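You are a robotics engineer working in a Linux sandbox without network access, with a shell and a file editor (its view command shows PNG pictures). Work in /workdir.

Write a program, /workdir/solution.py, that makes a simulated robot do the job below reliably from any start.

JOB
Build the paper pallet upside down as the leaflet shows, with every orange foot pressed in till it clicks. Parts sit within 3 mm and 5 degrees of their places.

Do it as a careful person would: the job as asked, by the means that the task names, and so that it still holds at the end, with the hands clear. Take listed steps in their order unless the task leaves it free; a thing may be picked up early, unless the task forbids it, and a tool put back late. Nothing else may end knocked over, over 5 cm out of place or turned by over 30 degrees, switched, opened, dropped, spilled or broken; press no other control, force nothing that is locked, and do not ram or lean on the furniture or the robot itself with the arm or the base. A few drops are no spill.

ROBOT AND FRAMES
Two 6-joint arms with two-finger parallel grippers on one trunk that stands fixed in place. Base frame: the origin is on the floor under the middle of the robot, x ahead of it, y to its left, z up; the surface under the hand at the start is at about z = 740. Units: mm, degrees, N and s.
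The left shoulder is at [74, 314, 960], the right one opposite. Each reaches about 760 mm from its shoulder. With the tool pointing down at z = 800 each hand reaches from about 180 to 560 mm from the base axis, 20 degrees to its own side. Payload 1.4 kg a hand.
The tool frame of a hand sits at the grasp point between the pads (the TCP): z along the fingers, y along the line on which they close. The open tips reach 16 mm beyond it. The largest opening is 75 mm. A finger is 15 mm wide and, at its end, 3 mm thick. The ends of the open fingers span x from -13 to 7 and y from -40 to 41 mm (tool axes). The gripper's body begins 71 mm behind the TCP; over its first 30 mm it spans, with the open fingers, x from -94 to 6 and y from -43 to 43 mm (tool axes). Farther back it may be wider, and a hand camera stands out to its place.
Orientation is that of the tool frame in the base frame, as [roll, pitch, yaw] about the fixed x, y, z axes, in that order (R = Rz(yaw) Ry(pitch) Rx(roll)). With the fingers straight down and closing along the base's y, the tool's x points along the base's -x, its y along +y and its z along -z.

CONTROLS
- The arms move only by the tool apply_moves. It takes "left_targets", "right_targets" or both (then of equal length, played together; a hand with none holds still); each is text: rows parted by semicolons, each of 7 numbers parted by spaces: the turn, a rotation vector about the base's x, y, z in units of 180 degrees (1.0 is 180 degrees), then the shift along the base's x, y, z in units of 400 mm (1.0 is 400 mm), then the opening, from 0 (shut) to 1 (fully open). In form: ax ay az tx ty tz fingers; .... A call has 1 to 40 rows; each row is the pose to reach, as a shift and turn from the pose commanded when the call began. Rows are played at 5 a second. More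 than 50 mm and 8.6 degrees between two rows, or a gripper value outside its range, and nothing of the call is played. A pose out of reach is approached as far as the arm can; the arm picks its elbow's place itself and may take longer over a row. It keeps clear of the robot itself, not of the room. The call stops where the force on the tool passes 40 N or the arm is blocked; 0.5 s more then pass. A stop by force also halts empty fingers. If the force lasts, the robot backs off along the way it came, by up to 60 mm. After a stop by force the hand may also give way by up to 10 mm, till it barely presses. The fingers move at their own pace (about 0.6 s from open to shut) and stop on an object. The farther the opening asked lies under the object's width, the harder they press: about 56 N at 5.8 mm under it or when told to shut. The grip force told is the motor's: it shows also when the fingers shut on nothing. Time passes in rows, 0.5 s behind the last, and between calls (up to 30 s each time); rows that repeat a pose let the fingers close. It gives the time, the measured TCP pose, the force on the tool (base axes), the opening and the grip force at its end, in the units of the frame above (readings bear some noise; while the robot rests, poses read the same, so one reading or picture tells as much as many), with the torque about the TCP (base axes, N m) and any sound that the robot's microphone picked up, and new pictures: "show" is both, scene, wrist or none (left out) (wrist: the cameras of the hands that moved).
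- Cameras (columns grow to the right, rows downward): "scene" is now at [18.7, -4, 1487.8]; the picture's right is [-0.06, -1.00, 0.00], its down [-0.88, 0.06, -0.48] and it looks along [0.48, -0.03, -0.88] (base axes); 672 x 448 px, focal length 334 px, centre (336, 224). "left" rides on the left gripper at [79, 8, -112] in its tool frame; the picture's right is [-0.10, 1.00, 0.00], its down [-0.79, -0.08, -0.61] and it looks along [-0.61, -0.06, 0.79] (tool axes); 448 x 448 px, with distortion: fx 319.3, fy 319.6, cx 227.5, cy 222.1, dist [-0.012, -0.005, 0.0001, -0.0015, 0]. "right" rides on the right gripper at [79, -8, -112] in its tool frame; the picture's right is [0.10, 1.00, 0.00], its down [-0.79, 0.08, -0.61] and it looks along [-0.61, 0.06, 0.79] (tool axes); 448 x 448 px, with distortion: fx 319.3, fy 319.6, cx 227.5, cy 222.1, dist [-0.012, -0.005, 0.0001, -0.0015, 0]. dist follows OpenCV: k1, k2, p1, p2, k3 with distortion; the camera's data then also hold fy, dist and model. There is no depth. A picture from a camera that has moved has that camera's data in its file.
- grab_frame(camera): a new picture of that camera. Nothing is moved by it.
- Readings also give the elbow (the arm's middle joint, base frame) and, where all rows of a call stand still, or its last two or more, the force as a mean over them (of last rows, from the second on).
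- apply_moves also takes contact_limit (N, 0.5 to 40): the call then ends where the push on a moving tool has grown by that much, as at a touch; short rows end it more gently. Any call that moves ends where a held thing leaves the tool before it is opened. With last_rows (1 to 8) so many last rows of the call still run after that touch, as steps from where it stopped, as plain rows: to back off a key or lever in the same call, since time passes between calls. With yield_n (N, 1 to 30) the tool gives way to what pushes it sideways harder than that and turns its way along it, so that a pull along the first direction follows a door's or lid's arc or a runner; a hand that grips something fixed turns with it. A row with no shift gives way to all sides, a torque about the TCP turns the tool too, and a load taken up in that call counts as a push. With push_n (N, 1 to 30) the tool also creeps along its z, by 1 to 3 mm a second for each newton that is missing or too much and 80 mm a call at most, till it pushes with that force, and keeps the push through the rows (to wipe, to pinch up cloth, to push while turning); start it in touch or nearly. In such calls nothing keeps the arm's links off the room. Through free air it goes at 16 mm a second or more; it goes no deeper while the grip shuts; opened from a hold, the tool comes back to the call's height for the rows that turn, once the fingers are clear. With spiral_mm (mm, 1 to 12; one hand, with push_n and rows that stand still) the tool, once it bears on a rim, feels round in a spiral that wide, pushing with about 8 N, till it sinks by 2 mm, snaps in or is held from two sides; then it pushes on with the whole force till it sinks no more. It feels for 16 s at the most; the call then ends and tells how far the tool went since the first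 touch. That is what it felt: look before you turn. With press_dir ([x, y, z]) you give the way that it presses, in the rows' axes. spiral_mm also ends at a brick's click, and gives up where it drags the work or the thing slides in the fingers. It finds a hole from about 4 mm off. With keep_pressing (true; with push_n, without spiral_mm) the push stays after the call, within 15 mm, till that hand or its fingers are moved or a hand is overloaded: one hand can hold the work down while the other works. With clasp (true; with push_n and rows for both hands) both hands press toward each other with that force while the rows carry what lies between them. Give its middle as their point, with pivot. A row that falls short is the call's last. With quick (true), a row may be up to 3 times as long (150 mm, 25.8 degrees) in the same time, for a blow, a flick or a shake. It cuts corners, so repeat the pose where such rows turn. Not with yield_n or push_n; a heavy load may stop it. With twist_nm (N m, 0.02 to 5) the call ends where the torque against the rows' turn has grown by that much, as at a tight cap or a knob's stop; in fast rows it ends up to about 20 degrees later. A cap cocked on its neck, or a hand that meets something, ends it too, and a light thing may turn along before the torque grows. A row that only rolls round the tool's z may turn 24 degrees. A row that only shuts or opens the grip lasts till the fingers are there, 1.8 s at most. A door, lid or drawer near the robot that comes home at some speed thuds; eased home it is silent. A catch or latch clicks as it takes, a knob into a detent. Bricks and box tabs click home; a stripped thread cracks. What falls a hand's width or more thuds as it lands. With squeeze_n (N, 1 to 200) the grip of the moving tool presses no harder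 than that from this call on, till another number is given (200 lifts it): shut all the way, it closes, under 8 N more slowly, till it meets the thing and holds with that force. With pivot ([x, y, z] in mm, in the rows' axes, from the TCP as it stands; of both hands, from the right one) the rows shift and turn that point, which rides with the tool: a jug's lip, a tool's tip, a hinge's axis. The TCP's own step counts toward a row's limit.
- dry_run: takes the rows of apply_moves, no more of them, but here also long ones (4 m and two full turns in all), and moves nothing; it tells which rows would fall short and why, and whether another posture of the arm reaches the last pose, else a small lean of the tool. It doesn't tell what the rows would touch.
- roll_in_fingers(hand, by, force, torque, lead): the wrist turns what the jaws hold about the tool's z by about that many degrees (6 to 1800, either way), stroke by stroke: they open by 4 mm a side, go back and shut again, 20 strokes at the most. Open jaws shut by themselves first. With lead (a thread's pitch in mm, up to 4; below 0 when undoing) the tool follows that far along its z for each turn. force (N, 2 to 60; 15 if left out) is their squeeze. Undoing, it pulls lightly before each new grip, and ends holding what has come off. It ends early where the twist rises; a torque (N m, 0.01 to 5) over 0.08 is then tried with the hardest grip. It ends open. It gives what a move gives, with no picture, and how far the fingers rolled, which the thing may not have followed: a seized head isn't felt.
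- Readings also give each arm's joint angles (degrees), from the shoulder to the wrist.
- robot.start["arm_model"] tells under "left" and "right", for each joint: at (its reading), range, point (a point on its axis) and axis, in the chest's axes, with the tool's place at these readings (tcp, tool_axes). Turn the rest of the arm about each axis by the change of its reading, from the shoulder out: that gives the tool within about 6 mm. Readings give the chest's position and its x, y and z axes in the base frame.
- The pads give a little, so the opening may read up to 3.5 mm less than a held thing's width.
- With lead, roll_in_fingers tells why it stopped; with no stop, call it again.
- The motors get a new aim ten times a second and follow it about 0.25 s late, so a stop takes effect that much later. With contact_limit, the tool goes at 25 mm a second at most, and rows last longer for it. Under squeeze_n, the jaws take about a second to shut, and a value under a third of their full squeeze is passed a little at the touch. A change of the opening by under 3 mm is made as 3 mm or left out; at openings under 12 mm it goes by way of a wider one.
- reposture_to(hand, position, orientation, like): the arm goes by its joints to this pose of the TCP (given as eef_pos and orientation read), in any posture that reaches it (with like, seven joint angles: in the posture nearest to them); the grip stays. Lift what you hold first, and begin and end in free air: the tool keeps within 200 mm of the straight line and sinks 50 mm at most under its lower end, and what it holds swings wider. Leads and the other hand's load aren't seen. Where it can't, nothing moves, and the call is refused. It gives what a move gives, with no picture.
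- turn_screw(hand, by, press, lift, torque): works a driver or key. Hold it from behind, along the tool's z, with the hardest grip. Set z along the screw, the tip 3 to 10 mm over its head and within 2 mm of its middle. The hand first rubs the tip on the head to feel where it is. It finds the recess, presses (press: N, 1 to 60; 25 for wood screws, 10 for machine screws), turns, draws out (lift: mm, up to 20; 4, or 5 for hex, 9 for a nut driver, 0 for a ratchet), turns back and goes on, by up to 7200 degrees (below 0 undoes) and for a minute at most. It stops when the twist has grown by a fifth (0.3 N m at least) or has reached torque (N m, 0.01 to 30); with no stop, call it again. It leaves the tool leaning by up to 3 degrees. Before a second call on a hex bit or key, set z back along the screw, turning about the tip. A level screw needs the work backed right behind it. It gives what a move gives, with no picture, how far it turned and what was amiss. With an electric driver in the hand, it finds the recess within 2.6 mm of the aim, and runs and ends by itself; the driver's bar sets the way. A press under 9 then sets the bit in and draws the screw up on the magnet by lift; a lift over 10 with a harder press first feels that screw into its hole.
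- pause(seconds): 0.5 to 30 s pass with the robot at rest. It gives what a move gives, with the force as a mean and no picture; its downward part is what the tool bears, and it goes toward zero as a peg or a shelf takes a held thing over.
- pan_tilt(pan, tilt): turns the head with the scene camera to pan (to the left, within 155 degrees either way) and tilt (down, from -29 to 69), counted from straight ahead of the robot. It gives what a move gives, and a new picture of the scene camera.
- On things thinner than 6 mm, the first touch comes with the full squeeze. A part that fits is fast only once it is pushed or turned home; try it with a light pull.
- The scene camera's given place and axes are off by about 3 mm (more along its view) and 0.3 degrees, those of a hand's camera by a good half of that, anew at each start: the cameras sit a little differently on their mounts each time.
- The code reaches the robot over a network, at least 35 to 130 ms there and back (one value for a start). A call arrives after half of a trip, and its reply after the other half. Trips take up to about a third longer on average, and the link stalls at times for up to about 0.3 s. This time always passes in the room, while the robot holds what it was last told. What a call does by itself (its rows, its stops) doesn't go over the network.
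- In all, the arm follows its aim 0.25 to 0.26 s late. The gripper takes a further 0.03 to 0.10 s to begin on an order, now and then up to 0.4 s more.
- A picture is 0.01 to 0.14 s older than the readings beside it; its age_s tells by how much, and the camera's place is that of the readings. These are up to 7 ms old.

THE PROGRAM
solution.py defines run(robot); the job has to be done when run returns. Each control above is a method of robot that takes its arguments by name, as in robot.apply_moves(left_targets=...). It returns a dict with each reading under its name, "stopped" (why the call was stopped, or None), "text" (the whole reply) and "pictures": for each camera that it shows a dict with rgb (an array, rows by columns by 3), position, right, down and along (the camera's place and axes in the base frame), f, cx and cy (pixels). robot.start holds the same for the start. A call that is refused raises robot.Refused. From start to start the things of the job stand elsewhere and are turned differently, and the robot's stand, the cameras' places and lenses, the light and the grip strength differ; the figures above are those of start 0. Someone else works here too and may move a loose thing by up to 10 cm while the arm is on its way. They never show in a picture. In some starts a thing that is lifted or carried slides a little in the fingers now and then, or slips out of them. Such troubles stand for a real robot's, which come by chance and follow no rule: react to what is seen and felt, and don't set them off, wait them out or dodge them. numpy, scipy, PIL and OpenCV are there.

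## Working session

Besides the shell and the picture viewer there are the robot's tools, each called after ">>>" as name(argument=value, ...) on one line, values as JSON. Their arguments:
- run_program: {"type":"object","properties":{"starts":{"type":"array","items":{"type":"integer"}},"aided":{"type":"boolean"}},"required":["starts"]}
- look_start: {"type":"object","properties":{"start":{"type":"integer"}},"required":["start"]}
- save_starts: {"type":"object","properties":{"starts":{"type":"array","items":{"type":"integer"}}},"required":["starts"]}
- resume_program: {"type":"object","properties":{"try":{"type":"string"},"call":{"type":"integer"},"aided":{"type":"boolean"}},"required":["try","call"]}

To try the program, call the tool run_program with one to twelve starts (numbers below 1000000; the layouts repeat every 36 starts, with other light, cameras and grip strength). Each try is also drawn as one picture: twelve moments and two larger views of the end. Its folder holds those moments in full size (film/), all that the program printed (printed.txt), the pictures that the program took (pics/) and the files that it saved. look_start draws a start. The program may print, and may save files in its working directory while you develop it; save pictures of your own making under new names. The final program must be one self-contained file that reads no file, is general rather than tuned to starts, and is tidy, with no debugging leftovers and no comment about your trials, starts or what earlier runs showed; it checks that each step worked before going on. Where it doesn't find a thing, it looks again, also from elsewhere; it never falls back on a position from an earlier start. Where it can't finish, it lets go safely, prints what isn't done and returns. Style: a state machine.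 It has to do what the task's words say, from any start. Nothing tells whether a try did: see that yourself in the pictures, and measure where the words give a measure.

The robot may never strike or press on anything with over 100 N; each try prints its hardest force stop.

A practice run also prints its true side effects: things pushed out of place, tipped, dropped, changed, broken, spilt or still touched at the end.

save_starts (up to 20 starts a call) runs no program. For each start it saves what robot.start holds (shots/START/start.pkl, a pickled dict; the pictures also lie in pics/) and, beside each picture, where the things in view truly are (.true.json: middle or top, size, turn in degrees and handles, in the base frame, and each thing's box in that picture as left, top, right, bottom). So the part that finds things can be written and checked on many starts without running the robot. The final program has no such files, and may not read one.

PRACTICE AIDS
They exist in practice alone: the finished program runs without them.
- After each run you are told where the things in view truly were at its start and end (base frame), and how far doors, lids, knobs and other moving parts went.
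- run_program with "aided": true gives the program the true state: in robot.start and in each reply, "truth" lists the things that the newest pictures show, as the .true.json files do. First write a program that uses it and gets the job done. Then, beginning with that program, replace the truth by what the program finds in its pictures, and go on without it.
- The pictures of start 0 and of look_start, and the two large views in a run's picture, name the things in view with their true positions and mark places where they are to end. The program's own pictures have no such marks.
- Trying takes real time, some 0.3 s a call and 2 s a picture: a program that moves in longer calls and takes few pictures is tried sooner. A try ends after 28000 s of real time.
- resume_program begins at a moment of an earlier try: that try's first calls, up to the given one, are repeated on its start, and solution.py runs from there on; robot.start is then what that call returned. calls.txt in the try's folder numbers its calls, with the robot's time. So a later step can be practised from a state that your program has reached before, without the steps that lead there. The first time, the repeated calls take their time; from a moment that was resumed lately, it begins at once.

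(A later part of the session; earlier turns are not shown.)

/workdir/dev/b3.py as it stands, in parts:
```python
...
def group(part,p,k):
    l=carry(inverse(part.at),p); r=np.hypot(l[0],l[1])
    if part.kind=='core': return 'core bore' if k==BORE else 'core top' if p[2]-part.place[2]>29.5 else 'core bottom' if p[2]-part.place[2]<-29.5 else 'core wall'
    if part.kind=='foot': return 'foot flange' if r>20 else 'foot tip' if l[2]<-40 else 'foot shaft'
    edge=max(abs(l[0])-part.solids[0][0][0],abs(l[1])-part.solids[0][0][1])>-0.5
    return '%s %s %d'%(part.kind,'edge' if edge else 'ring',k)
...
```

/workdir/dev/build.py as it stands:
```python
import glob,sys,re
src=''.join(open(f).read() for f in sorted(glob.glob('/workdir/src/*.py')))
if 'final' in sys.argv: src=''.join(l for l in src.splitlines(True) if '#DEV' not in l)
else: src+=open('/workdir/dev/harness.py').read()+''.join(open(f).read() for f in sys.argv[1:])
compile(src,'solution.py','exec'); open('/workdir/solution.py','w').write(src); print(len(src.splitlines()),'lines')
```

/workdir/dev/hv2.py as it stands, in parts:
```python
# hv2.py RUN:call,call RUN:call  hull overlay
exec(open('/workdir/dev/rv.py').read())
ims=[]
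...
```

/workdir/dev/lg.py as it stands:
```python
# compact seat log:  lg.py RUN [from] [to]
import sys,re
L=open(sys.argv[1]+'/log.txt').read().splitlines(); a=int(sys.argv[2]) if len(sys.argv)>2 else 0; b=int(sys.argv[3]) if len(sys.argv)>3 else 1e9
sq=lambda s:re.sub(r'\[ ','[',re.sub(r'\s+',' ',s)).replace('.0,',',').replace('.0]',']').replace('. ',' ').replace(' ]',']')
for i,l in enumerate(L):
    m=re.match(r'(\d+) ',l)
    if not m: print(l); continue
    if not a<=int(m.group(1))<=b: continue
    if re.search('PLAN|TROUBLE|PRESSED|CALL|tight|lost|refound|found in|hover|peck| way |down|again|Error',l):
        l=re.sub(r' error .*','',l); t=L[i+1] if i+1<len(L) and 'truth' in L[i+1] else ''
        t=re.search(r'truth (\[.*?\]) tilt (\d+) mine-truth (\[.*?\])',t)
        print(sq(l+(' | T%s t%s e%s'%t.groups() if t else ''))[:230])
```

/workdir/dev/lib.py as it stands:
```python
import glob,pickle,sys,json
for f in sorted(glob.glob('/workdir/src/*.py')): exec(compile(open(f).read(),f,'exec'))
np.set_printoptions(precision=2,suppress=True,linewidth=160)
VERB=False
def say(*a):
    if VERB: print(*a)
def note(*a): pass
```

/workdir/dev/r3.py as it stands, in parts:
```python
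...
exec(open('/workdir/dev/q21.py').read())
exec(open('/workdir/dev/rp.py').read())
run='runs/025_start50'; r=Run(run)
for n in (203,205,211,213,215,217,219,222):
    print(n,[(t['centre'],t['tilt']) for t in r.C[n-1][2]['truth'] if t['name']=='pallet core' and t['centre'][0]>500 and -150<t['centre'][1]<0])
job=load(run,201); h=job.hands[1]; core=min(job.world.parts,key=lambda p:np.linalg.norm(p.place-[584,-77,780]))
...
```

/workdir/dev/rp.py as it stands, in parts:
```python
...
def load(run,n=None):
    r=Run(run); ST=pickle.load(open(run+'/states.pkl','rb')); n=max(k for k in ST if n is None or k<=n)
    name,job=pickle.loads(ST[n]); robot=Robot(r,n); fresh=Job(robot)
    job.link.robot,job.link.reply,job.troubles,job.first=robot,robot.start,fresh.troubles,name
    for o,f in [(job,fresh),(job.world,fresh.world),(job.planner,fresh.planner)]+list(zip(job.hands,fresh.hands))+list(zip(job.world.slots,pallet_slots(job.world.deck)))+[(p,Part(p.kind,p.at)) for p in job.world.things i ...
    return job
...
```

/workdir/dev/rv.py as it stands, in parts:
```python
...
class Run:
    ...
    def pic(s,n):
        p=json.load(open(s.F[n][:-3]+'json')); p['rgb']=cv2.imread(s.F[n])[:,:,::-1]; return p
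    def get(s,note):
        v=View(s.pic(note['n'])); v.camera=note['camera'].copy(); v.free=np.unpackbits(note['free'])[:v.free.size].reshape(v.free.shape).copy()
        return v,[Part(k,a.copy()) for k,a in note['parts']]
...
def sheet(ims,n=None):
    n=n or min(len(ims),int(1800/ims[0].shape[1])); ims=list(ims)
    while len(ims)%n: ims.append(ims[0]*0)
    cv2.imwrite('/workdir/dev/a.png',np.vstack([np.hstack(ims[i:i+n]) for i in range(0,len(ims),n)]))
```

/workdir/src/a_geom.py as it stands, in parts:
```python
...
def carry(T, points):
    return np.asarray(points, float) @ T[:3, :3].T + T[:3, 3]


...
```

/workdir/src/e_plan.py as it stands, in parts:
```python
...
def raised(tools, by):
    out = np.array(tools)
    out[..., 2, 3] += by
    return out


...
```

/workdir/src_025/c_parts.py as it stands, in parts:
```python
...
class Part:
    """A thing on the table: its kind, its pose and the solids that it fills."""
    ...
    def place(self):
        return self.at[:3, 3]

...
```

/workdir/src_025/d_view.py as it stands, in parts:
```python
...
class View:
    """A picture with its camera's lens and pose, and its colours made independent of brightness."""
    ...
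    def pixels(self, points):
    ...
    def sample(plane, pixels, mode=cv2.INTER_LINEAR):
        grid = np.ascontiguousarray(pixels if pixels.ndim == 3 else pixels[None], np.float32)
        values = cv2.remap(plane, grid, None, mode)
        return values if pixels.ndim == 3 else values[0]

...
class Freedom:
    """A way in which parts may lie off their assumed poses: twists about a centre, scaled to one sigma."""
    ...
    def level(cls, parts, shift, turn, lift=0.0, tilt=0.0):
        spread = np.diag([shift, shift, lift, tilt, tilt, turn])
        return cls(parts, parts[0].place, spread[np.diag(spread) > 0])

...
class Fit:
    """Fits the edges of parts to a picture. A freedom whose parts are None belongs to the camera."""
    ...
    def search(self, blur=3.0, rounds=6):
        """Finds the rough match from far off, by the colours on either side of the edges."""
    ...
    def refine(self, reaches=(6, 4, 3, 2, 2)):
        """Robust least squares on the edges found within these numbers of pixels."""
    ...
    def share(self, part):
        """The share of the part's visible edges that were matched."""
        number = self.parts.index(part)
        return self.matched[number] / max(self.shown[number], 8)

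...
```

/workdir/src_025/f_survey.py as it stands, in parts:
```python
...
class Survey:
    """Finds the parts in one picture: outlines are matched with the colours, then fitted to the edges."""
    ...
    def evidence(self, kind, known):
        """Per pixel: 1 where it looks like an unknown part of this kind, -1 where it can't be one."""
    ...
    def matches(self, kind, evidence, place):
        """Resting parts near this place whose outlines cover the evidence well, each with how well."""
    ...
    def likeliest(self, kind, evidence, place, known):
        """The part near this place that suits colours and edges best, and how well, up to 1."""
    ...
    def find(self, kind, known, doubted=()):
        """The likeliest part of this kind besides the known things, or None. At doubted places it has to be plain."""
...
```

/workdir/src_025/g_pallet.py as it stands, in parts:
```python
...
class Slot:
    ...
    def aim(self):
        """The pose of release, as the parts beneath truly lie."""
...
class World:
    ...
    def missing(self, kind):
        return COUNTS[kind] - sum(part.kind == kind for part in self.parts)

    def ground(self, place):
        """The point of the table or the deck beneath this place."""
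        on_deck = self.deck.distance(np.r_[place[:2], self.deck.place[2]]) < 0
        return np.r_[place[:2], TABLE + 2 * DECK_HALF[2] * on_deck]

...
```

```bash
cd /workdir && python - <<'EOF'
exec(open('/workdir/dev/rv.py').read())
ims=[]
for run,n in (('runs/025_start50',274),('runs/025_start53',None)):
    r=Run(run)
    if n is None: n=max(k for k,f in r.F.items() if 'scene' in f)
    f=r.F[sorted(r.F)[sorted(r.F).index(n)]]
    im=cv2.imread(f)[90:330,220:540]; ims.append(cv2.resize(im,None,fx=2.7,fy=2.7,interpolation=cv2.INTER_CUBIC))
    print(n,[(t['name'][7:],t['centre'],t['tilt']) for t in r.C[n-1][2]['truth'] if t['name'][7:] in('core','runner')])
sheet(ims,2)
EOF
python dev/lg.py runs/025_start53 224 | grep -v "hover\|peck" | cut -c1-170 | head -40
```

```text
274 [('core', [353.0, -214.0, 784.0], 61), ('core', [364.0, -75.0, 780.0], 0), ('core', [366.0, 85.0, 780.0], 0), ('core', [586.0, 83.0, 780.0], 0), ('core', [586.0, -236.0, 784.0], 13), ('core', [565.0, -39.0, 781.0], 90), ('runner', [474.0, -76.0, 811.0], 1), ('runner', [435.0, -449.0, 748.0], 0), ('runner', [476.0, 84.0, 812.0], 0)]
386 [('core', [425.0, -65.0, 780.0], 0), ('core', [599.0, 145.0, 780.0], 180), ('core', [265.0, -54.0, 780.0], 0), ('core', [441.0, 155.0, 780.0], 0), ('core', [545.0, 147.0, 781.0], 90), ('core', [280.0, 165.0, 780.0], 0), ('runner', [466.0, -168.0, 748.0], 0), ('runner', [472.0, -332.0, 748.0], 0), ('runner', [439.0, -474.0, 748.0], 0)]
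231 TROUBLE a runner does not sit in its place
234 lost core [585.4 -76.7 780] seated [44.1] [10.8]
234 PLAN runner right [556.5 24.3 791.1] -> [440 -478 748.] a0 l-45 s0 k0 2.2
242 == set_down
246 down [1.6 -1.4 0.2 -0.3 -0.2 -0.2] -0.3
250 lost core [599.4 141.4 780] seated [60.7] [10.4]
250 PLAN core right [616.5 -81.9 782] -> [506.7 -52.6 790] a16 l56 s0 k0 3.8
260 == set_down
264 down [2.7 0.6 3 -0.1 -1.8 0.2] 2.4
266 down [1.6 0.5 -0.7 0.5 -0.9 0.1] -1.1
270 PLAN core left [508.3 -52.1 790] -> [600.2 141.5 780] slot a16 l-32 s0 k0 0.6
280 way [0.7 0.7 0] [-0.4 0.9 0.2]
```

View /workdir/dev/a.png

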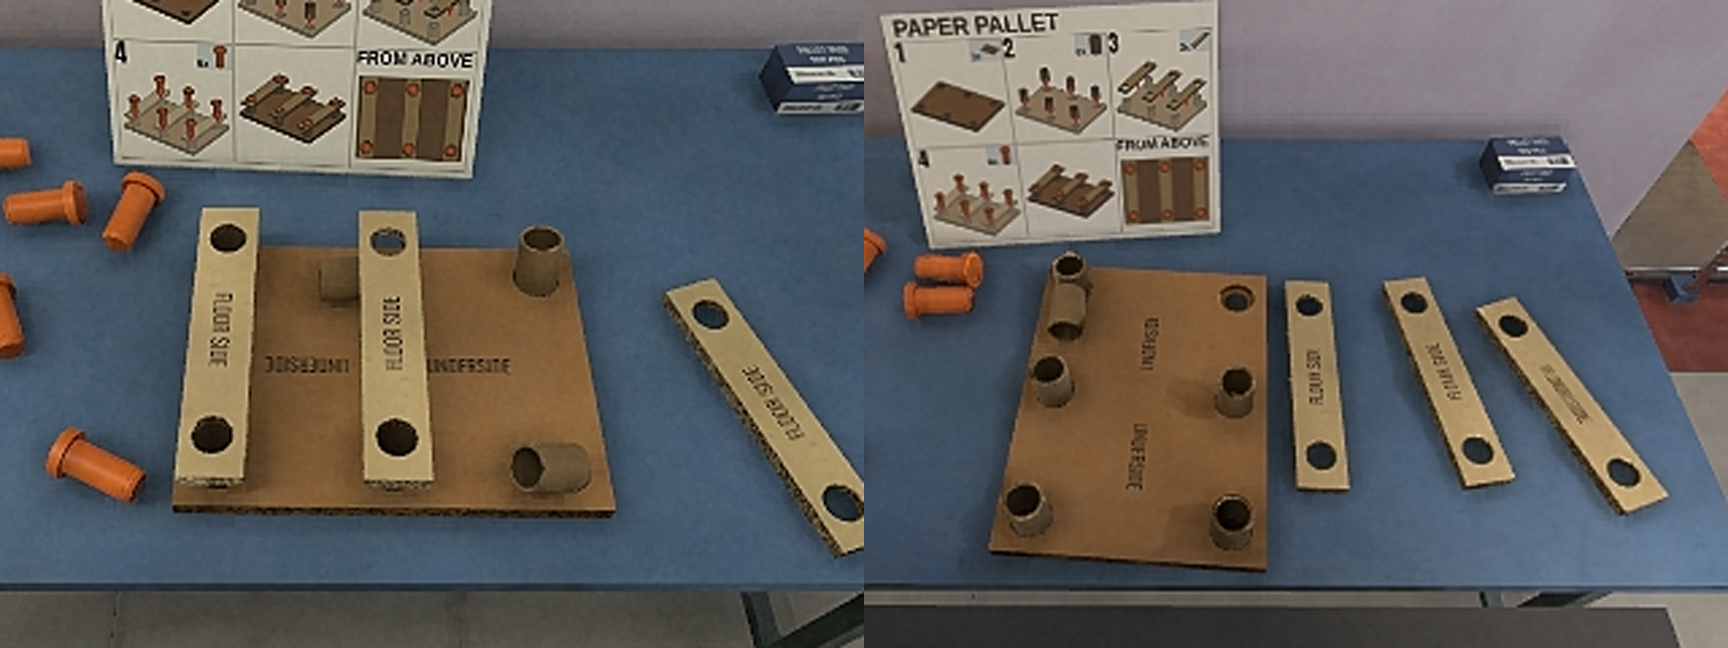

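```bash
cd /workdir && python dev/build.py && cat dev/lib.py && cat > dev/r5.py <<'EOF'
exec(open('/workdir/dev/rp.py').read())
ims=[]
for run,n in (('runs/025_start50',274),('runs/025_start53',None)):
    r=Run(run); ST=pickle.load(open(run+'/states.pkl','rb'))
    if n is None: n=[k for k in sorted(ST) if k in r.F and 'scene' in r.F[k]][-1]
    job=load(run,n); W=job.world; v=View(r.pic(n)); v.camera=v.camera@W.scene_error
    print(n,W.missing('core'))
    S=Survey(v,W.outline); e=S.evidence('core',W.things)
    p=S.find('core',W.things); print(p and (p.place,p.axis),S.last)
    c=v.pixels(W.deck.place).astype(int); sl=np.s_[c[1]-75:c[1]+85,c[0]-100:c[0]+100]
    for pl in (e*.5+.5,(v.redness-np.median(v.redness[sl][60:100,80:120]))*4+.5,(v.warmth-np.median(v.warmth[sl][60:100,80:120]))*2+.5,(v.light-np.median(v.light[sl][60:100,80:120]))+.5):
        ims.append(cv2.resize((np.clip(pl[sl],0,1)*255).astype(np.uint8),None,fx=2.2,fy=2.2,interpolation=cv2.INTER_NEAREST))
    for t in r.C[n-1][2]['truth']:
        if t['name']=='pallet core' and t['tilt'] not in (0,180):
            pl=W.ground(np.array(t['centre']))
            print(t['centre'],t['tilt'],[(m.place,m.axis,round(c,2)) for m,c in S.matches('core',e,pl)],S.likeliest('core',e,pl,W.things)[1])
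sheet(ims,4)
EOF
python dev/r5.py
```

```text
2344 lines
import glob,pickle,sys,json
for f in sorted(glob.glob('/workdir/src/*.py')): exec(compile(open(f).read(),f,'exec'))
np.set_printoptions(precision=2,suppress=True,linewidth=160)
VERB=False
def say(*a):
    if VERB: print(*a)
def note(*a): pass
274 1
None 0.52
[353.0, -214.0, 784.0] 61 [(array([ 353.  , -212.04,  782.  ]), array([0.1 , 0.99, 0.  ]), np.float32(0.13)), (array([ 354.96, -212.04,  782.  ]), array([-0.1 ,  0.99,  0.  ]), np.float32(0.11)), (array([ 356.92, -212.04,  782.  ]), array([-0.31,  0.95,  0.  ]), np.float32(0.07))] 0.0
[586.0, -236.0, 784.0] 13 [(array([ 587.96, -234.04,  782.  ]), array([-0.98,  0.21,  0.  ]), np.float32(-0.2)), (array([ 582.08, -230.12,  790.  ]), array([0., 0., 1.]), np.float32(-0.11)), (array([ 591.88, -243.84,  782.  ]), array([0.98, 0.21, 0.  ]), np.float32(-0.24))] 0.0
[565.0, -39.0, 781.0] 90 [(array([566.96, -39.  , 782.  ]), array([-0.1 ,  0.99,  0.  ]), np.float32(-0.01)), (array([574.8, -39. , 782. ]), array([0.1 , 0.99, 0.  ]), np.float32(0.03)), (array([568.92, -40.96, 782.  ]), array([-0.31,  0.95,  0.  ]), np.float32(-0.02))] 0.0
289 1
None 0.52
[545.0, 147.0, 781.0] 90 [(array([568.53, 143.08, 782.  ]), array([1., 0., 0.]), np.float32(0.04)), (array([568.53, 139.16, 782.  ]), array([-0.98,  0.21,  0.  ]), np.float32(0.03)), (array([558.72, 147.  , 790.  ]), array([0., 0., 1.]), np.float32(0.12))] 0.0
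```

View /workdir/dev/a.png

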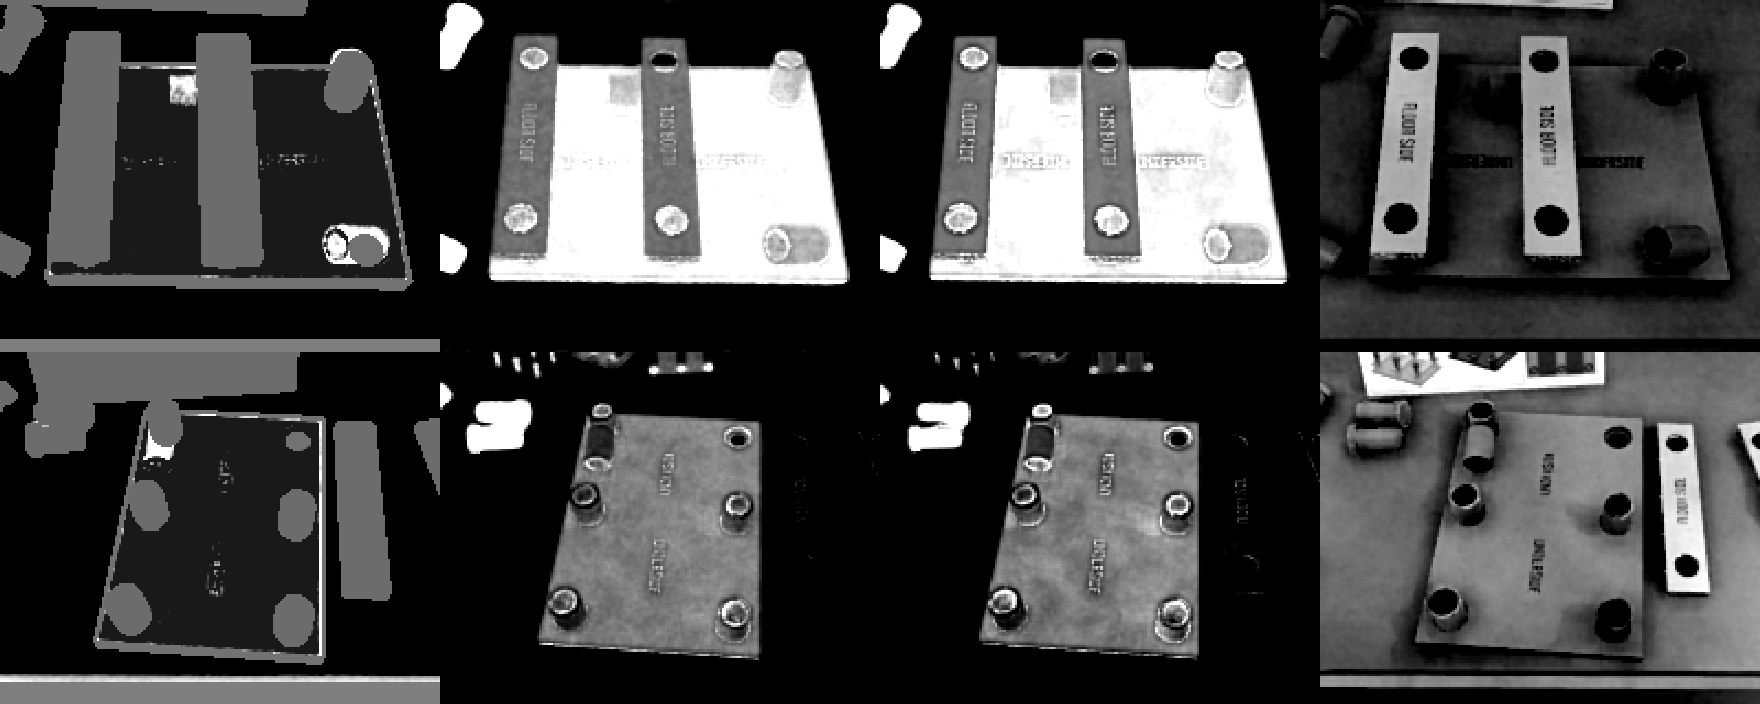

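```bash
cd /workdir && cat > dev/r6.py <<'EOF'
exec(open('/workdir/dev/rp.py').read())
R=[];H=[]
for run in sorted(glob.glob('runs/025_*')+glob.glob('runs/024_*')):
    r=Run(run); ST=pickle.load(open(run+'/states.pkl','rb')); best={}
    for n in sorted(ST):
        if n not in r.F or 'scene' not in r.F[n] or r.C[n-1][0]!='grab_frame': continue
        W=pickle.loads(ST[n])[1].world; v=View(r.pic(n)); v.camera=v.camera@W.scene_error
        T=r.C[n-1][2]['truth']
        for i,slot in enumerate(W.slots):
            if not slot.part: best.pop(i,None)
            if slot.kind=='foot' and slot.supports[0].part:
                top=raised(slot.supports[0].part.at,8); px=v.pixels(np.vstack([np.r_[slot.aim[:2,3],top[2,3]],carry(top,[(x,18,0) for x in (-70,0,70)])]))
                l=v.sample(v.light,px); H.append((int(run.split('start')[1]),n,slot.part is not None,l[0]-np.median(l[1:]),v.sample(v.warmth,px)[0],v.sample(v.redness,px)[0]))
            if slot.part and slot.kind!='foot' and not any(slot in o.supports for o in W.slots if o.part):
                p=Part(slot.kind,slot.part.at); f=Fit(v,[p],[Freedom.level([p],1.5,1)],[t for t in W.things if t is not slot.part]).refine((3,2,2))
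                t=min([t for t in T if t['name']=='pallet '+slot.kind],key=lambda t:np.linalg.norm(p.place-t['centre']))
                bad=t['tilt']%180>3 or np.linalg.norm(p.place-t['centre'])>9
                R.append((int(run.split('start')[1]),n,slot.kind=='core',bad,f.share(p),best.get(i,0),f.shown[0],np.linalg.norm(p.place-slot.part.place))); best[i]=max(best.get(i,0),f.share(p))
R=np.array(R);H=np.array(H); pickle.dump((R,H),open('data/r6.pkl','wb'))
for c in (1,0):
    g=R[(R[:,2]==c)&(R[:,3]==0)]; print('core' if c else 'runner',len(g),'share',np.percentile(g[:,4],[0,.5,2,10,50]),'drop',np.percentile(g[:,5]-g[:,4],[50,90,98,99.5,100]),'move',np.percentile(g[:,7],[50,90,99,100]))
print(R[R[:,3]==1])
e=H[H[:,2]==0]; f=H[H[:,2]==1]
for k,g in (('empty',e),('foot',f)): print(k,len(g),[np.percentile(g[:,c],[0,1,50,99,100]) for c in (3,4,5)])
print(e[e[:,3]>-1.2])
EOF
time python dev/r6.py
```

```text
core 1295 share [0.59 0.62 0.62 0.68 0.75] drop [0.01 0.07 0.11 0.16 0.28] move [1.08 2.01 3.25 3.43]
runner 311 share [0.78 0.78 0.78 0.93 1.  ] drop [0.   0.01 0.03 0.06 0.06] move [0.99 2.04 4.87 5.42]
[[ 50.   274.     1.     1.     0.53   0.85  60.     4.51]
 [ 53.   234.     1.     1.     0.12   0.8   16.     0.8 ]]
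empty 945 [array([-2.33, -2.11, -1.52, -1.22, -0.35]), array([-0.31,  0.6 ,  0.71,  0.87,  1.71]), array([-0.17,  0.22,  0.27,  0.37,  0.73])]
foot 795 [array([-0.55, -0.55, -0.37, -0.19, -0.11]), array([1.  , 1.05, 1.57, 1.8 , 1.83]), array([0.53, 0.58, 0.7 , 0.75, 0.76])]
[[ 50.   224.     0.    -0.8   -0.24  -0.13]
 [ 50.   235.     0.    -0.82  -0.27  -0.14]
 [ 50.   252.     0.    -0.85  -0.28  -0.12]
 [ 50.   274.     0.    -0.85  -0.31  -0.17]
 [ 54.   314.     0.    -1.2    0.7    0.25]
 [ 59.   614.     0.    -0.36   1.71   0.73]
 [ 63.   341.     0.    -0.35   1.49   0.7 ]]
real	0m25.364s
user	0m23.933s
sys	0m0.741s
```

```bash
cd /workdir && grep -n "CALL.*stopped\|TROUBLE" runs/025_start39/log.txt runs/025_start36/log.txt runs/025_start59/log.txt runs/025_start{44,46,51,52,60,63}/log.txt | cut -c6-260; python dev/lg.py runs/025_start59 160 300 | cut -c1-150
```

```text
025_start39/log.txt:247:149    CALL apply_moves {} {'stopped': 'stopped in row 4 (left hand): the force on the tool passed its limit at 40 N (the readings are from after the stop); the commanded pose is now the measured one'}
025_start39/log.txt:248:149 TROUBLE the left arm stopped: stopped in row 4 (left hand): the force on the tool passed its limit at 40 N (the readings are from after the stop); the commanded pose is now the measured one
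025_start39/log.txt:522:321 TROUBLE a foot lies otherwise than planned
025_start36/log.txt:214:125 TROUBLE the left arm stopped: out of reach
025_start59/log.txt:34:25 TROUBLE the right arm stopped: out of reach
025_start59/log.txt:446:252 TROUBLE a runner does not go in
025_start59/log.txt:631:341 TROUBLE a runner does not go in
025_start59/log.txt:1038:612 TROUBLE a foot does not sit in its place
025_start46/log.txt:64:49 TROUBLE a core is gone from before the fingers
025_start51/log.txt:33:24 TROUBLE the left arm stopped: out of reach
025_start51/log.txt:76:50 TROUBLE a core is gone from before the fingers
025_start52/log.txt:389:226    CALL apply_moves {} {'stopped': 'stopped in row 6 (left hand): the held thing left the tool; the commanded pose is now the measured one'}
025_start52/log.txt:390:226 TROUBLE the left arm stopped: stopped in row 6 (left hand): the held thing left the tool; the commanded pose is now the measured one
025_start60/log.txt:33:24 TROUBLE the left arm stopped: out of reach
025_start63/log.txt:252:161 TROUBLE a runner is gone from before the fingers
025_start63/log.txt:540:339 TROUBLE a foot does not sit in its place
160 peck 1 [4.8 -3.9 -0 -0.4 -0.5 0] [-0 -0.] [-6.8 4.7 1.2] | T[574, -119, 781] t2 e[3.3 -3.5 -1]
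165 PLAN runner right [547 -301.6 748] -> [576 -4.9 812] slot a-15 l-45 s0 k0 4.0
175 way [-1 0 0.] [-0 1 -0.]
177 hover 0 miss [-0.6 1.8 -10.3 0.5 0.4 -0.1] | T[576, -10, 815] t8 e[-0.5 2.5 -0.3]
179 hover 1 miss [-0.5 -2 2.1 -0.3 -0.2 0] | T[575, -14, 827] t7 e[0.3 2.8 0.1]
181 hover 2 miss [-0.4 -1 -0.6 -0.4 0.3 0] | T[576, -13, 824] t6 e[-0.6 2.9 0.3]
183 peck 2 [0.4 3.2 2.4 1.3 -0.4 0] [-0.1 5] [-8 -1.4 2.4] | T[580, -10, 815] t1 e[-1.4 4 -0.6]
185 hover 3 miss [2.3 -0.9 2.2 -0.1 0.5 -0.2] | T[578, -10, 826] t6 e[0.4 1.8 1.2]
187 hover 4 miss [-1.3 -2 -1.2 -0.5 0.6 -0.1] | T[575, -11, 823] t6 e[-0.1 1.9 0.8]
189 hover 5 miss [0.6 1.2 0.9 -0.2 0.8 -0.1] | T[577, -8, 825] t6 e[-0.3 2.1 0.9]
191 peck 5 [1.1 -0.6 1.4 -0.3 -0.9 -0.6] [1.8 0.9] [-7.5 -1.5 1.9] | T[579, -9, 812] t1 e[0.3 0.1 1.4]
196 PLAN runner right [407.4 -500 748] -> [416.1 3.3 812] slot a-45 l-18 s0 k0 1.9
205 again [3.4 -2.6 2.3]
210 way [-1 0.1 -0] [-0 1 0.]
212 hover 0 miss [-1.1 -3 -1.5 0.1 0 -0.7] | T[411, -67, 825] t8 e[4.2 63.1 -1.5]
214 hover 1 miss [1.5 -0.7 0.3 0 0.1 -0] | T[415, -64, 827] t8 e[2.9 62.4 -1.7]
216 hover 2 miss [0.2 -0.1 -0.5 0 0.2 0.1] | T[414, -64, 826] t8 e[2.6 63 -1.5]
218 peck 2 [-2.6 -2.1 4 -0.1 -0.4 -0.3] [3.8 4.2] [-5.8 -0.9 3.2] | T[413, -66, 818] t0 e[3.1 62.9 -2]
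220 hover 3 miss [1.1 0.3 -0.5 -0.1 -0.1 -0] | T[415, -62, 826] t8 e[2.5 63.1 -1.5]
222 peck 3 [-1 1.8 3.9 -0.3 -0.4 -0.2] [3.4 4.4] [-5.6 -2.3 3.3] | T[415, -63, 818] t0 e[2.7 63.8 -2.1]
224 hover 4 miss [-0.3 -1.1 0.2 0.1 -0 -0.1] | T[413, -67, 826] t8 e[2.9 62.8 -0.8]
226 hover 5 miss [0.6 1.2 0.4 0 0 -0.1] | T[414, -65, 827] t7 e[2.8 63.1 -1.6]
228 hover 6 miss [-0.6 -1.9 -0.7 -0.1 0.2 -0.1] | T[413, -68, 825] t7 e[2.7 63 -0.7]
230 hover 7 miss [0.1 -0.4 0.8 -0.1 -0.1 -0.1] | T[414, -66, 827] t8 e[2.3 62.5 -1.2]
232 peck 7 [-2.2 -3.9 3.9 -0.5 -0 -0.4] [2.9 5] [-6.3 -2.6 3] | T[414, -67, 818] t1 e[2.5 62 -2.1]
234 hover 8 miss [-0.3 1.8 -0.1 0.1 -0.2 0.3] | T[414, -59, 826] t8 e[2.1 62.6 -1.1]
236 hover 9 miss [0.8 -0.5 -0.8 -0 0.2 -0.1] | T[415, -61, 825] t7 e[2.2 62.3 -0.8]
238 peck 9 [-1.7 0.4 3.7 -0.5 -0.5 -0.6] [2.7 4.7] [-5.2 -1.9 2.8] | T[414, -63, 818] t1 e[3 62.3 -2.3]
240 hover 10 miss [0 1.4 1.1 -0.1 0.2 0.3] | T[414, -65, 827] t7 e[2.2 62.3 -0.9]
242 hover 11 miss [0.5 -0.2 -0.1 -0.2 0.1 -0.2] | T[414, -67, 826] t7 e[2.7 62.7 -1.1]
244 peck 11 [-2.1 -5.2 4.3 -0.4 -0.3 -0.5] [3.5 5.1] [-5.3 -1.4 2.5] | T[414, -68, 818] t1 e[2.6 61.8 -1.7]
246 hover 12 miss [0.6 -0.6 0.5 -0.3 0.1 0.2] | T[415, -60, 827] t7 e[3.1 62.2 -1.5]
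248 peck 12 [0 3.4 4.7 -0 -0.3 -0.1] [4.6 4.7] [-5.6 -1.2 2.3] | T[416, -60, 818] t0 e[3.7 62.4 -1.3]
250 hover 13 miss [-0.4 0.1 0 -0.1 0.1 -0.3] | T[413, -67, 826] t7 e[3.8 62 -1]
252 peck 13 [-3.8 -6.6 4.3 -0.5 0.2 -0.4] [3.3 5.3] [-6 -3.7 2.8] | T[412, -70, 818] t1 e[3.9 62.4 -1.7]
252 TROUBLE a runner does not go in
257 down [-3.4 -0.8 1.6 0.3 0.4 -0.4] 0.4
261 lost runner [338.6 -544.8 748] [162.] [91.]
261 PLAN runner right [274.8 -544.1 748] -> [416.6 4.3 812] slot a-60 l0 s0 k0 2.5
271 way [-1 0 0.] [-0 1 0.]
273 hover 0 miss [-1.2 -3.5 -1.7 -0.3 0.3 -0.4] | T[416, -6, 824] t8 e[0.3 1.4 -0.7]
275 hover 1 miss [-0.5 1.4 -0.3 -0.3 -0 0.3] | T[417, -3, 826] t8 e[0.1 2.8 -1.3]
279 hover 2 miss [2.4 5.7 9 0.7 -1 -0.2] | T[418, -4, 825] t8 e[1.9 7.8 9]
283 hover 3 miss [1.4 -0.7 2.2 0.2 -0.3 0.1] | T[416, -8, 820] t7 e[3 5.4 7.1]
287 peck 3 [-1.2 3.8 12.8 0.2 -1.4 -0.8] [12.2 13.4] [-6 -2.2 6.8] | T[417, -7, 818] t0 e[1.9 8.9 6.8]
289 hover 4 miss [0.7 0.8 4.1 0.4 -0.2 -0.3] | T[417, -6, 820] t7 e[1.6 6.6 9]
293 hover 5 miss [-0 2 2.7 0.4 0.1 0.3] | T[416, -5, 819] t7 e[1.9 6.8 8.6]
297 hover 6 miss [-0.3 1.4 3.3 0.5 0 0.3] | T[416, -6, 819] t7 e[1.6 7.2 9.3]
```

```bash
cd /workdir && awk '$1>=194 && $1<=212 || $1>=261 && $1<=289' runs/025_start59/log.txt | cut -c1-150 | grep -v "==\|hover\|peck"; python dev/ov.py runs/025_start59 196-212,275-283 .8
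```

```text
194    look d15/15 r110/110 c57/66 [-0.   0.6  0.1  0.3  0.   0. ]
194       fit 1.0 [110.] [ 0.   0.5  0.  -0.1 -0.1  0. ]
194       truth [579.0, -9.0, 812.0] tilt 0 mine-truth [-0.5  1.6  0. ] my tilt 0.1 deck [418.0, -1.0] 177.0
196 deck 1.7564347770832285 1.0
196    world [418.0, -1.0, 750.0] 177.0 [-1.9  4.3] missing [0, 0, 0] bad []
196 PLAN runner right [ 407.4 -500.   748. ] -> [416.1   3.3 812. ] slot a-45 l-18 s0 k0 1.9
198    look r127/129 r57/59 [-0.2  1.5 -0.6  0.3  0.   0.1]
198    found [ 0.2  0.4  0.   0.   0.  -0.2] gap 4.0
200    look IMPLAUSIBLE r32/32 [ 0.2 -0.   0.2  0.  -0.  -0. ]
202    look r74/134 r31/33 [ 2.3  2.4 -0.7  0.3 -0.5  0.3]
203    approach [-2.8  2.7 -1.9]
205    again [ 3.4 -2.6  2.3]
206    gripped 56.7
208       fit 0.6 [91.] [-0.1 -1.8 -0.6 -0.1  0.1 -0.2]
208       fit 0.6 [91.] [ 1.1 -2.  -0.5 -0.7  0.3 -0.2]
208    look r66/66 [-0.3  0.7 -0.   0.1  0.   0.1]
210       fit 0.57 [98.] [-1.1 -0.4 -0.1  0.  -0.   0. ]
210       fit 0.57 [98.] [-1.2 -0.5 -0.1  0.  -0.5  0. ]
210    look d13/13 r52/52 c3/3 c20/21 [-0.7  0.5 -0.1 -0.  -0.1  0.3]
210    way [-1.   0.1 -0. ] [-0.  1.  0.]
212       fit 0.59 [94.] [ 0.4  0.2  0.4  0.1 -0.  -0.1]
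212       fit 0.59 [94.] [ 0.4  0.2  0.4  0.  -0.3 -0.1]
212    look d5/6 r37/39 c3/3 c2/2 [ 0.8 -1.   0.  -0.  -0.  -0.2]
212       truth [411.0, -67.0, 825.0] tilt 8 mine-truth [ 4.2 63.1 -1.5] my tilt 8.0 deck [418.0, -1.0] 177.0
261 deck 1.4568762087162952 1.0
261 lost runner [ 338.6 -544.8  748. ] [162.] [91.]
261 found runner [ 274.8 -544.1  748. ] [0. 0. 1.] 0.8
261    world [419.0, -1.0, 750.0] 177.0 [-2.4  5.3] missing [0, 0, 0] bad []
261 PLAN runner right [ 274.8 -544.1  748. ] -> [416.6   4.3 812. ] slot a-60 l0 s0 k0 2.5
263    look r38/38 r136/139 [-0.   0.8 -1.1  0.3 -0.1  0. ]
263    found [ 0.6  1.3  0.   0.   0.  -0.4] gap 3.5
265    look r8/8 r82/91 [ 0.   0.4 -0.7  0.1 -0.1  0. ]
266    approach [0.1 0.4 0.8]
267    gripped 56.7
269       fit 0.75 [52.] [ 0.1 -1.4 -1.1 -0.1  0.3  0.2]
269       fit 0.75 [52.] [ 0.  -1.2 -1.7 -0.2  0.6  0.4]
269    look r44/46 [ 0.2 -0.   0.5  0.1 -0.1 -0. ]
271       fit 0.69 [54.] [-0.3  0.4  0.   0.  -0.  -0. ]
271       fit 0.7 [54.] [-0.5  0.4 -0.4 -0.3 -0.3  0. ]
271    look d12/12 r14/14 c13/15 c0/0 [-1.6  2.2 -0.1  0.1  0.1  0.3]
271    way [-1.  0.  0.] [-0.  1.  0.]
273       fit 0.67 [55.] [-0.3 -0.  -0.4 -0.1  0.1  0. ]
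273       fit 0.67 [55.] [-0.3 -0.1 -0.9 -0.3  1.3  0. ]
273    look d4/4 r7/8 [ 0.1 -0.6  0.1 -0.1  0.  -0. ]
273       truth [416.0, -6.0, 824.0] tilt 8 mine-truth [ 0.3  1.4 -0.7] my tilt 7.8 deck [419.0, -1.0] 177.0
275       fit 0.64 [56.] [ 0.1  0.1 -0.5 -0.1 -0.   0. ]
275       fit 0.64 [56.] [ 0.1  0.1 -0.6 -0.1  0.1  0. ]
275    look d4/5 r9/9 c11/18 [-0.   1.6  0.6  0.1 -0.1  0.1]
275       truth [417.0, -3.0, 826.0] tilt 8 mine-truth [ 0.1  2.8 -1.3] my tilt 8.1 deck [419.0, -1.0] 177.0
277       fit 0.64 [56.] [ 0.1  0.3 -0.2 -0.1 -0.  -0. ]
277       fit 0.64 [56.] [ 0.1  0.3 -0.1 -0.1 -0.3 -0. ]
277    look IMPLAUSIBLE d2/3 r7/8 [-0.1 -0.1 -0.1 -0.   0.  -0. ]
279       fit 0.62 [56.] [ 0.1 -0.1  0.1  0.  -0.  -0. ]
279       fit 0.64 [56.] [ 0.1 -0.1  0.1  0.  -0.2 -0. ]
279    look d0/2 r13/16 c13/16 c0/0 [ 2.2  4.8  9.3  0.9 -1.2 -0.1]
279       truth [418.0, -4.0, 825.0] tilt 8 mine-truth [1.9 7.8 9. ] my tilt 9.0 deck [419.0, -1.0] 177.0
281       fit 0.59 [58.] [-0.1 -0.5 -0.1  0.3 -0.   0.1]
281       fit 0.64 [56.] [-0.1 -1.4 -0.4  0.2 -0.7  0.1]
281    look IMPLAUSIBLE d1/6 r10/10 [ 0.6  0.3 -0.5 -0.2 -0.3 -0.2]
283       fit 0.65 [55.] [-0.  -1.  -0.3 -0.1 -0.1  0. ]
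283       fit 0.64 [55.] [-0.1 -1.1 -0.2 -0.1 -0.5  0. ]
283    look IMPLAUSIBLE d1/7 r10/10 [ 1.  -0.6 -0.1 -0.2 -0.2 -0. ]
283       truth [416.0, -8.0, 820.0] tilt 7 mine-truth [3.  5.4 7.1] my tilt 8.3 deck [419.0, -1.0] 177.0
285       fit 0.64 [53.] [-0.3  0.4  0.5  0.  -0.   0. ]
285       fit 0.61 [56.] [-0.3  0.4  0.6  0.  -0.9  0. ]
285    look IMPLAUSIBLE  [0. 0. 0. 0. 0. 0.]
287       fit 0.62 [53.] [ 0.   0.   0.4  0.2  0.  -0. ]
287       fit 0.63 [54.] [ 0.1 -0.   0.5  0.1 -1.7 -0. ]
287    look d5/5 r3/3 c9/16 [-0.2  3.8  3.5  0.1 -0.8 -0.4]
287       truth [417.0, -7.0, 818.0] tilt 0 mine-truth [1.9 8.9 6.8] my tilt 1.4 deck [419.0, -1.0] 177.0
289       fit 0.66 [56.] [-0.   0.6 -0.   0.1  0.1 -0. ]
289       fit 0.66 [56.] [-0.1  0.6 -0.3  0.1  0.9  0. ]
289    look d0/6 r10/10 c10/17 [ 0.9  2.2  5.8  0.3 -0.7  0. ]
289       truth [417.0, -6.0, 820.0] tilt 7 mine-truth [1.6 6.6 9. ] my tilt 8.2 deck [419.0, -1.0] 177.0
```

View /workdir/dev/a.png

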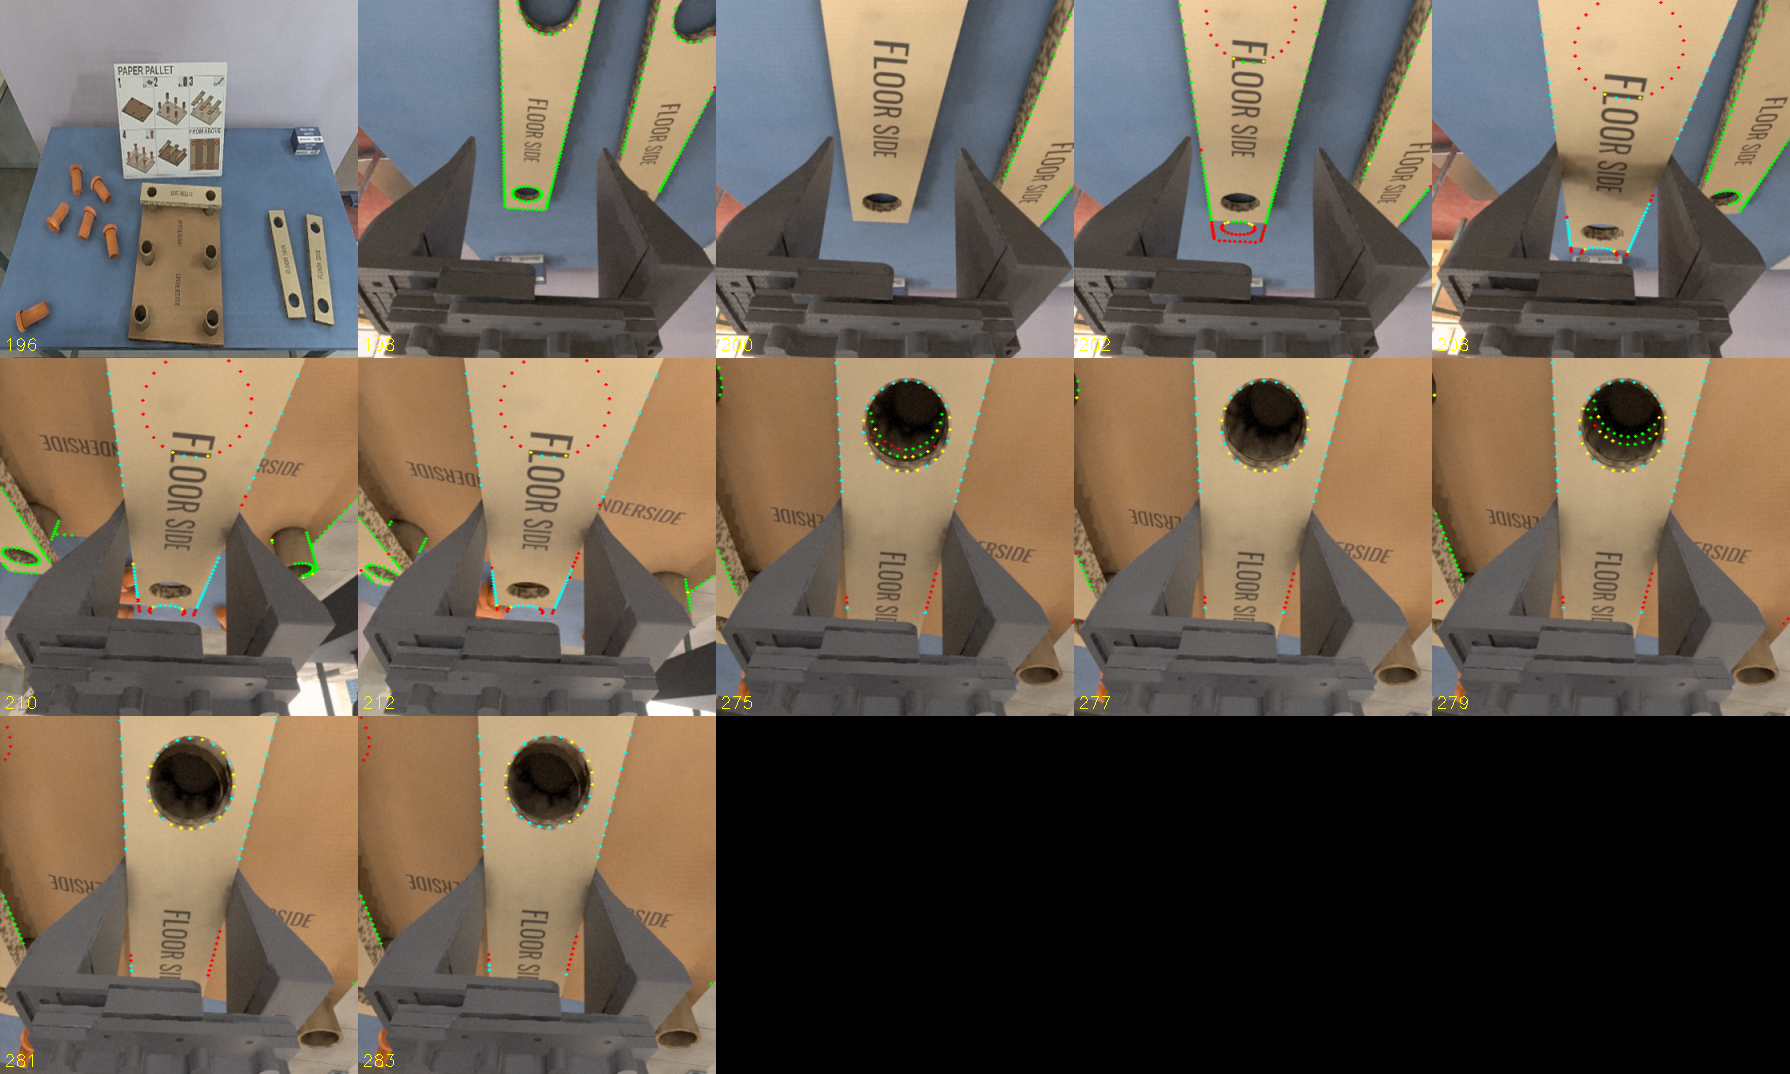

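```bash
cd /workdir && cat > dev/r7.py <<'EOF'
import glob,re,numpy as np
np.set_printoptions(precision=2,suppress=True)
S={}
for run in sorted(glob.glob('/workdir/runs/02[145]_*')):
    L=open(run+'/log.txt').read().splitlines(); looks=[(i,l) for i,l in enumerate(L) if re.match(r'\d+\s+look',l)]; out=[]
    f=lambda l:(sum(int(a) for a,b in re.findall(r'(\d+)/(\d+)',l)),sum(int(b) for a,b in re.findall(r'(\d+)/(\d+)',l)),np.linalg.norm(np.array(re.search(r'\[(.*)\]',l).group(1).split(),float)[:3]))
    for (i,a),(j,b) in zip(looks,looks[1:]):
        if 'IMPLAUS' in a and int(b.split()[0])==int(a.split()[0])+2 and not any('==' in x or 'hover' in x or 'peck' in x for x in L[i:j]):
            st=[x for x in L[:i] if '==' in x][-1].split()[-1]
            out.append('%s %s %d/%d>%s%d/%d d%.0f'%(a.split()[0],st[:4],*f(a)[:2],'!'*('IMPL' in b),*f(b)))
    if out: print(run[-11:],'; '.join(out[:8]))
    for i,l in enumerate(L):
        m=re.search(r'PLAN (\w+) \w+ \[(.*?)\]',l)
        if m: kind=m.group(1); place=np.array(m.group(2).split(),float)
        if '== take' in l:
            nxt=[x for k,x in looks if k>i]
            if nxt and 'TROUBLE' not in L[i+2]:
                c=[(int(b),int(a)) for a,b in re.findall(kind[0]+r'(\d+)/(\d+)',nxt[0])]
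                if c and max(c)[0]>20: S.setdefault(kind+('^' if place[2]>775 else ''),[]).append(max(c)[1]/max(c)[0])
                else: S.setdefault(kind+' none',[]).append(0)
for k,v in S.items(): print(k,len(v),np.sort(v)[:8],np.median(v))
EOF
python dev/r7.py
```

```text
024_start13 453 set_ 47/57>45/56 d1
024_start16 165 take 0/0>!0/0 d0; 169 seat 0/6>!17/18 d4; 171 seat 17/18>59/89 d3; 500 pres 1/19>89/92 d7; 524 pres 0/20>101/117 d18
024_start20 34 seat 20/41>!21/42 d3; 344 set_ 38/47>!46/69 d7; 346 set_ 46/69>!6/8 d1; 348 set_ 6/8>17/29 d9
024_start21 200 seat 63/106>71/108 d3
/024_start3 181 sigh 0/0>!0/0 d0; 193 sigh 0/0>!0/0 d0; 200 sigh 0/0>!0/0 d0; 207 sigh 0/0>!0/0 d0; 232 sigh 0/0>!0/0 d0; 239 sigh 0/0>!0/0 d0; 246 sigh 0/0>!0/0 d0
/024_start5 256 set_ 61/62>!61/62 d2
025_start39 303 take 6/8>!6/9 d3
025_start44 308 set_ 42/42>!44/44 d1
025_start46 287 set_ 0/0>!0/0 d0
025_start50 226 sigh 4/13>125/128 d6; 230 take 1/11>!2/10 d14; 237 sigh 3/12>164/167 d27; 241 take 4/10>148/157 d19; 254 sigh 2/14>143/150 d4
025_start51 364 seat 10/10>13/13 d0; 477 set_ 30/35>!30/35 d3
025_start52 158 take 0/0>!0/0 d0; 355 set_ 0/0>!0/0 d0; 413 set_ 0/0>!0/0 d0
025_start53 208 seat 3/14>33/37 d32; 212 seat 10/32>30/49 d22; 224 seat 13/45>22/37 d16; 229 chec 17/22>!18/21 d4; 258 take 6/65>85/97 d6
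025_start54 286 set_ 45/66>!45/65 d4; 288 set_ 45/65>39/42 d3
025_start59 200 take 32/32>105/167 d3; 277 seat 9/11>26/34 d11; 281 seat 11/16>!11/17 d1; 285 seat 0/0>17/24 d5; 291 seat 10/17>!10/16 d0; 295 seat 10/15>!10/15 d0; 299 seat 10/17>!10/17 d0; 307 seat 7/15>20/33 d1
025_start60 494 set_ 37/38>!35/35 d2
025_start63 159 take 0/0>!0/0 d0; 359 set_ 34/40>!26/28 d3
core 206 [0.58 0.78 0.81 0.83 0.84 0.84 0.85 0.85] 0.9375
runner 191 [0.87 0.88 0.88 0.88 0.89 0.89 0.9  0.9 ] 0.9765625
foot^ 93 [0.78 0.83 0.84 0.85 0.86 0.87 0.88 0.89] 0.9411764705882353
foot 226 [0.55 0.71 0.71 0.71 0.73 0.73 0.75 0.76] 0.9401492537313433
core^ 10 [0.74 0.78 0.79 0.82 0.82 0.83 0.84 0.85] 0.8291666666666666
core none 1 [0] 0.0
runner none 3 [0 0 0] 0.0
runner^ 1 [0.65] 0.652542372881356
```

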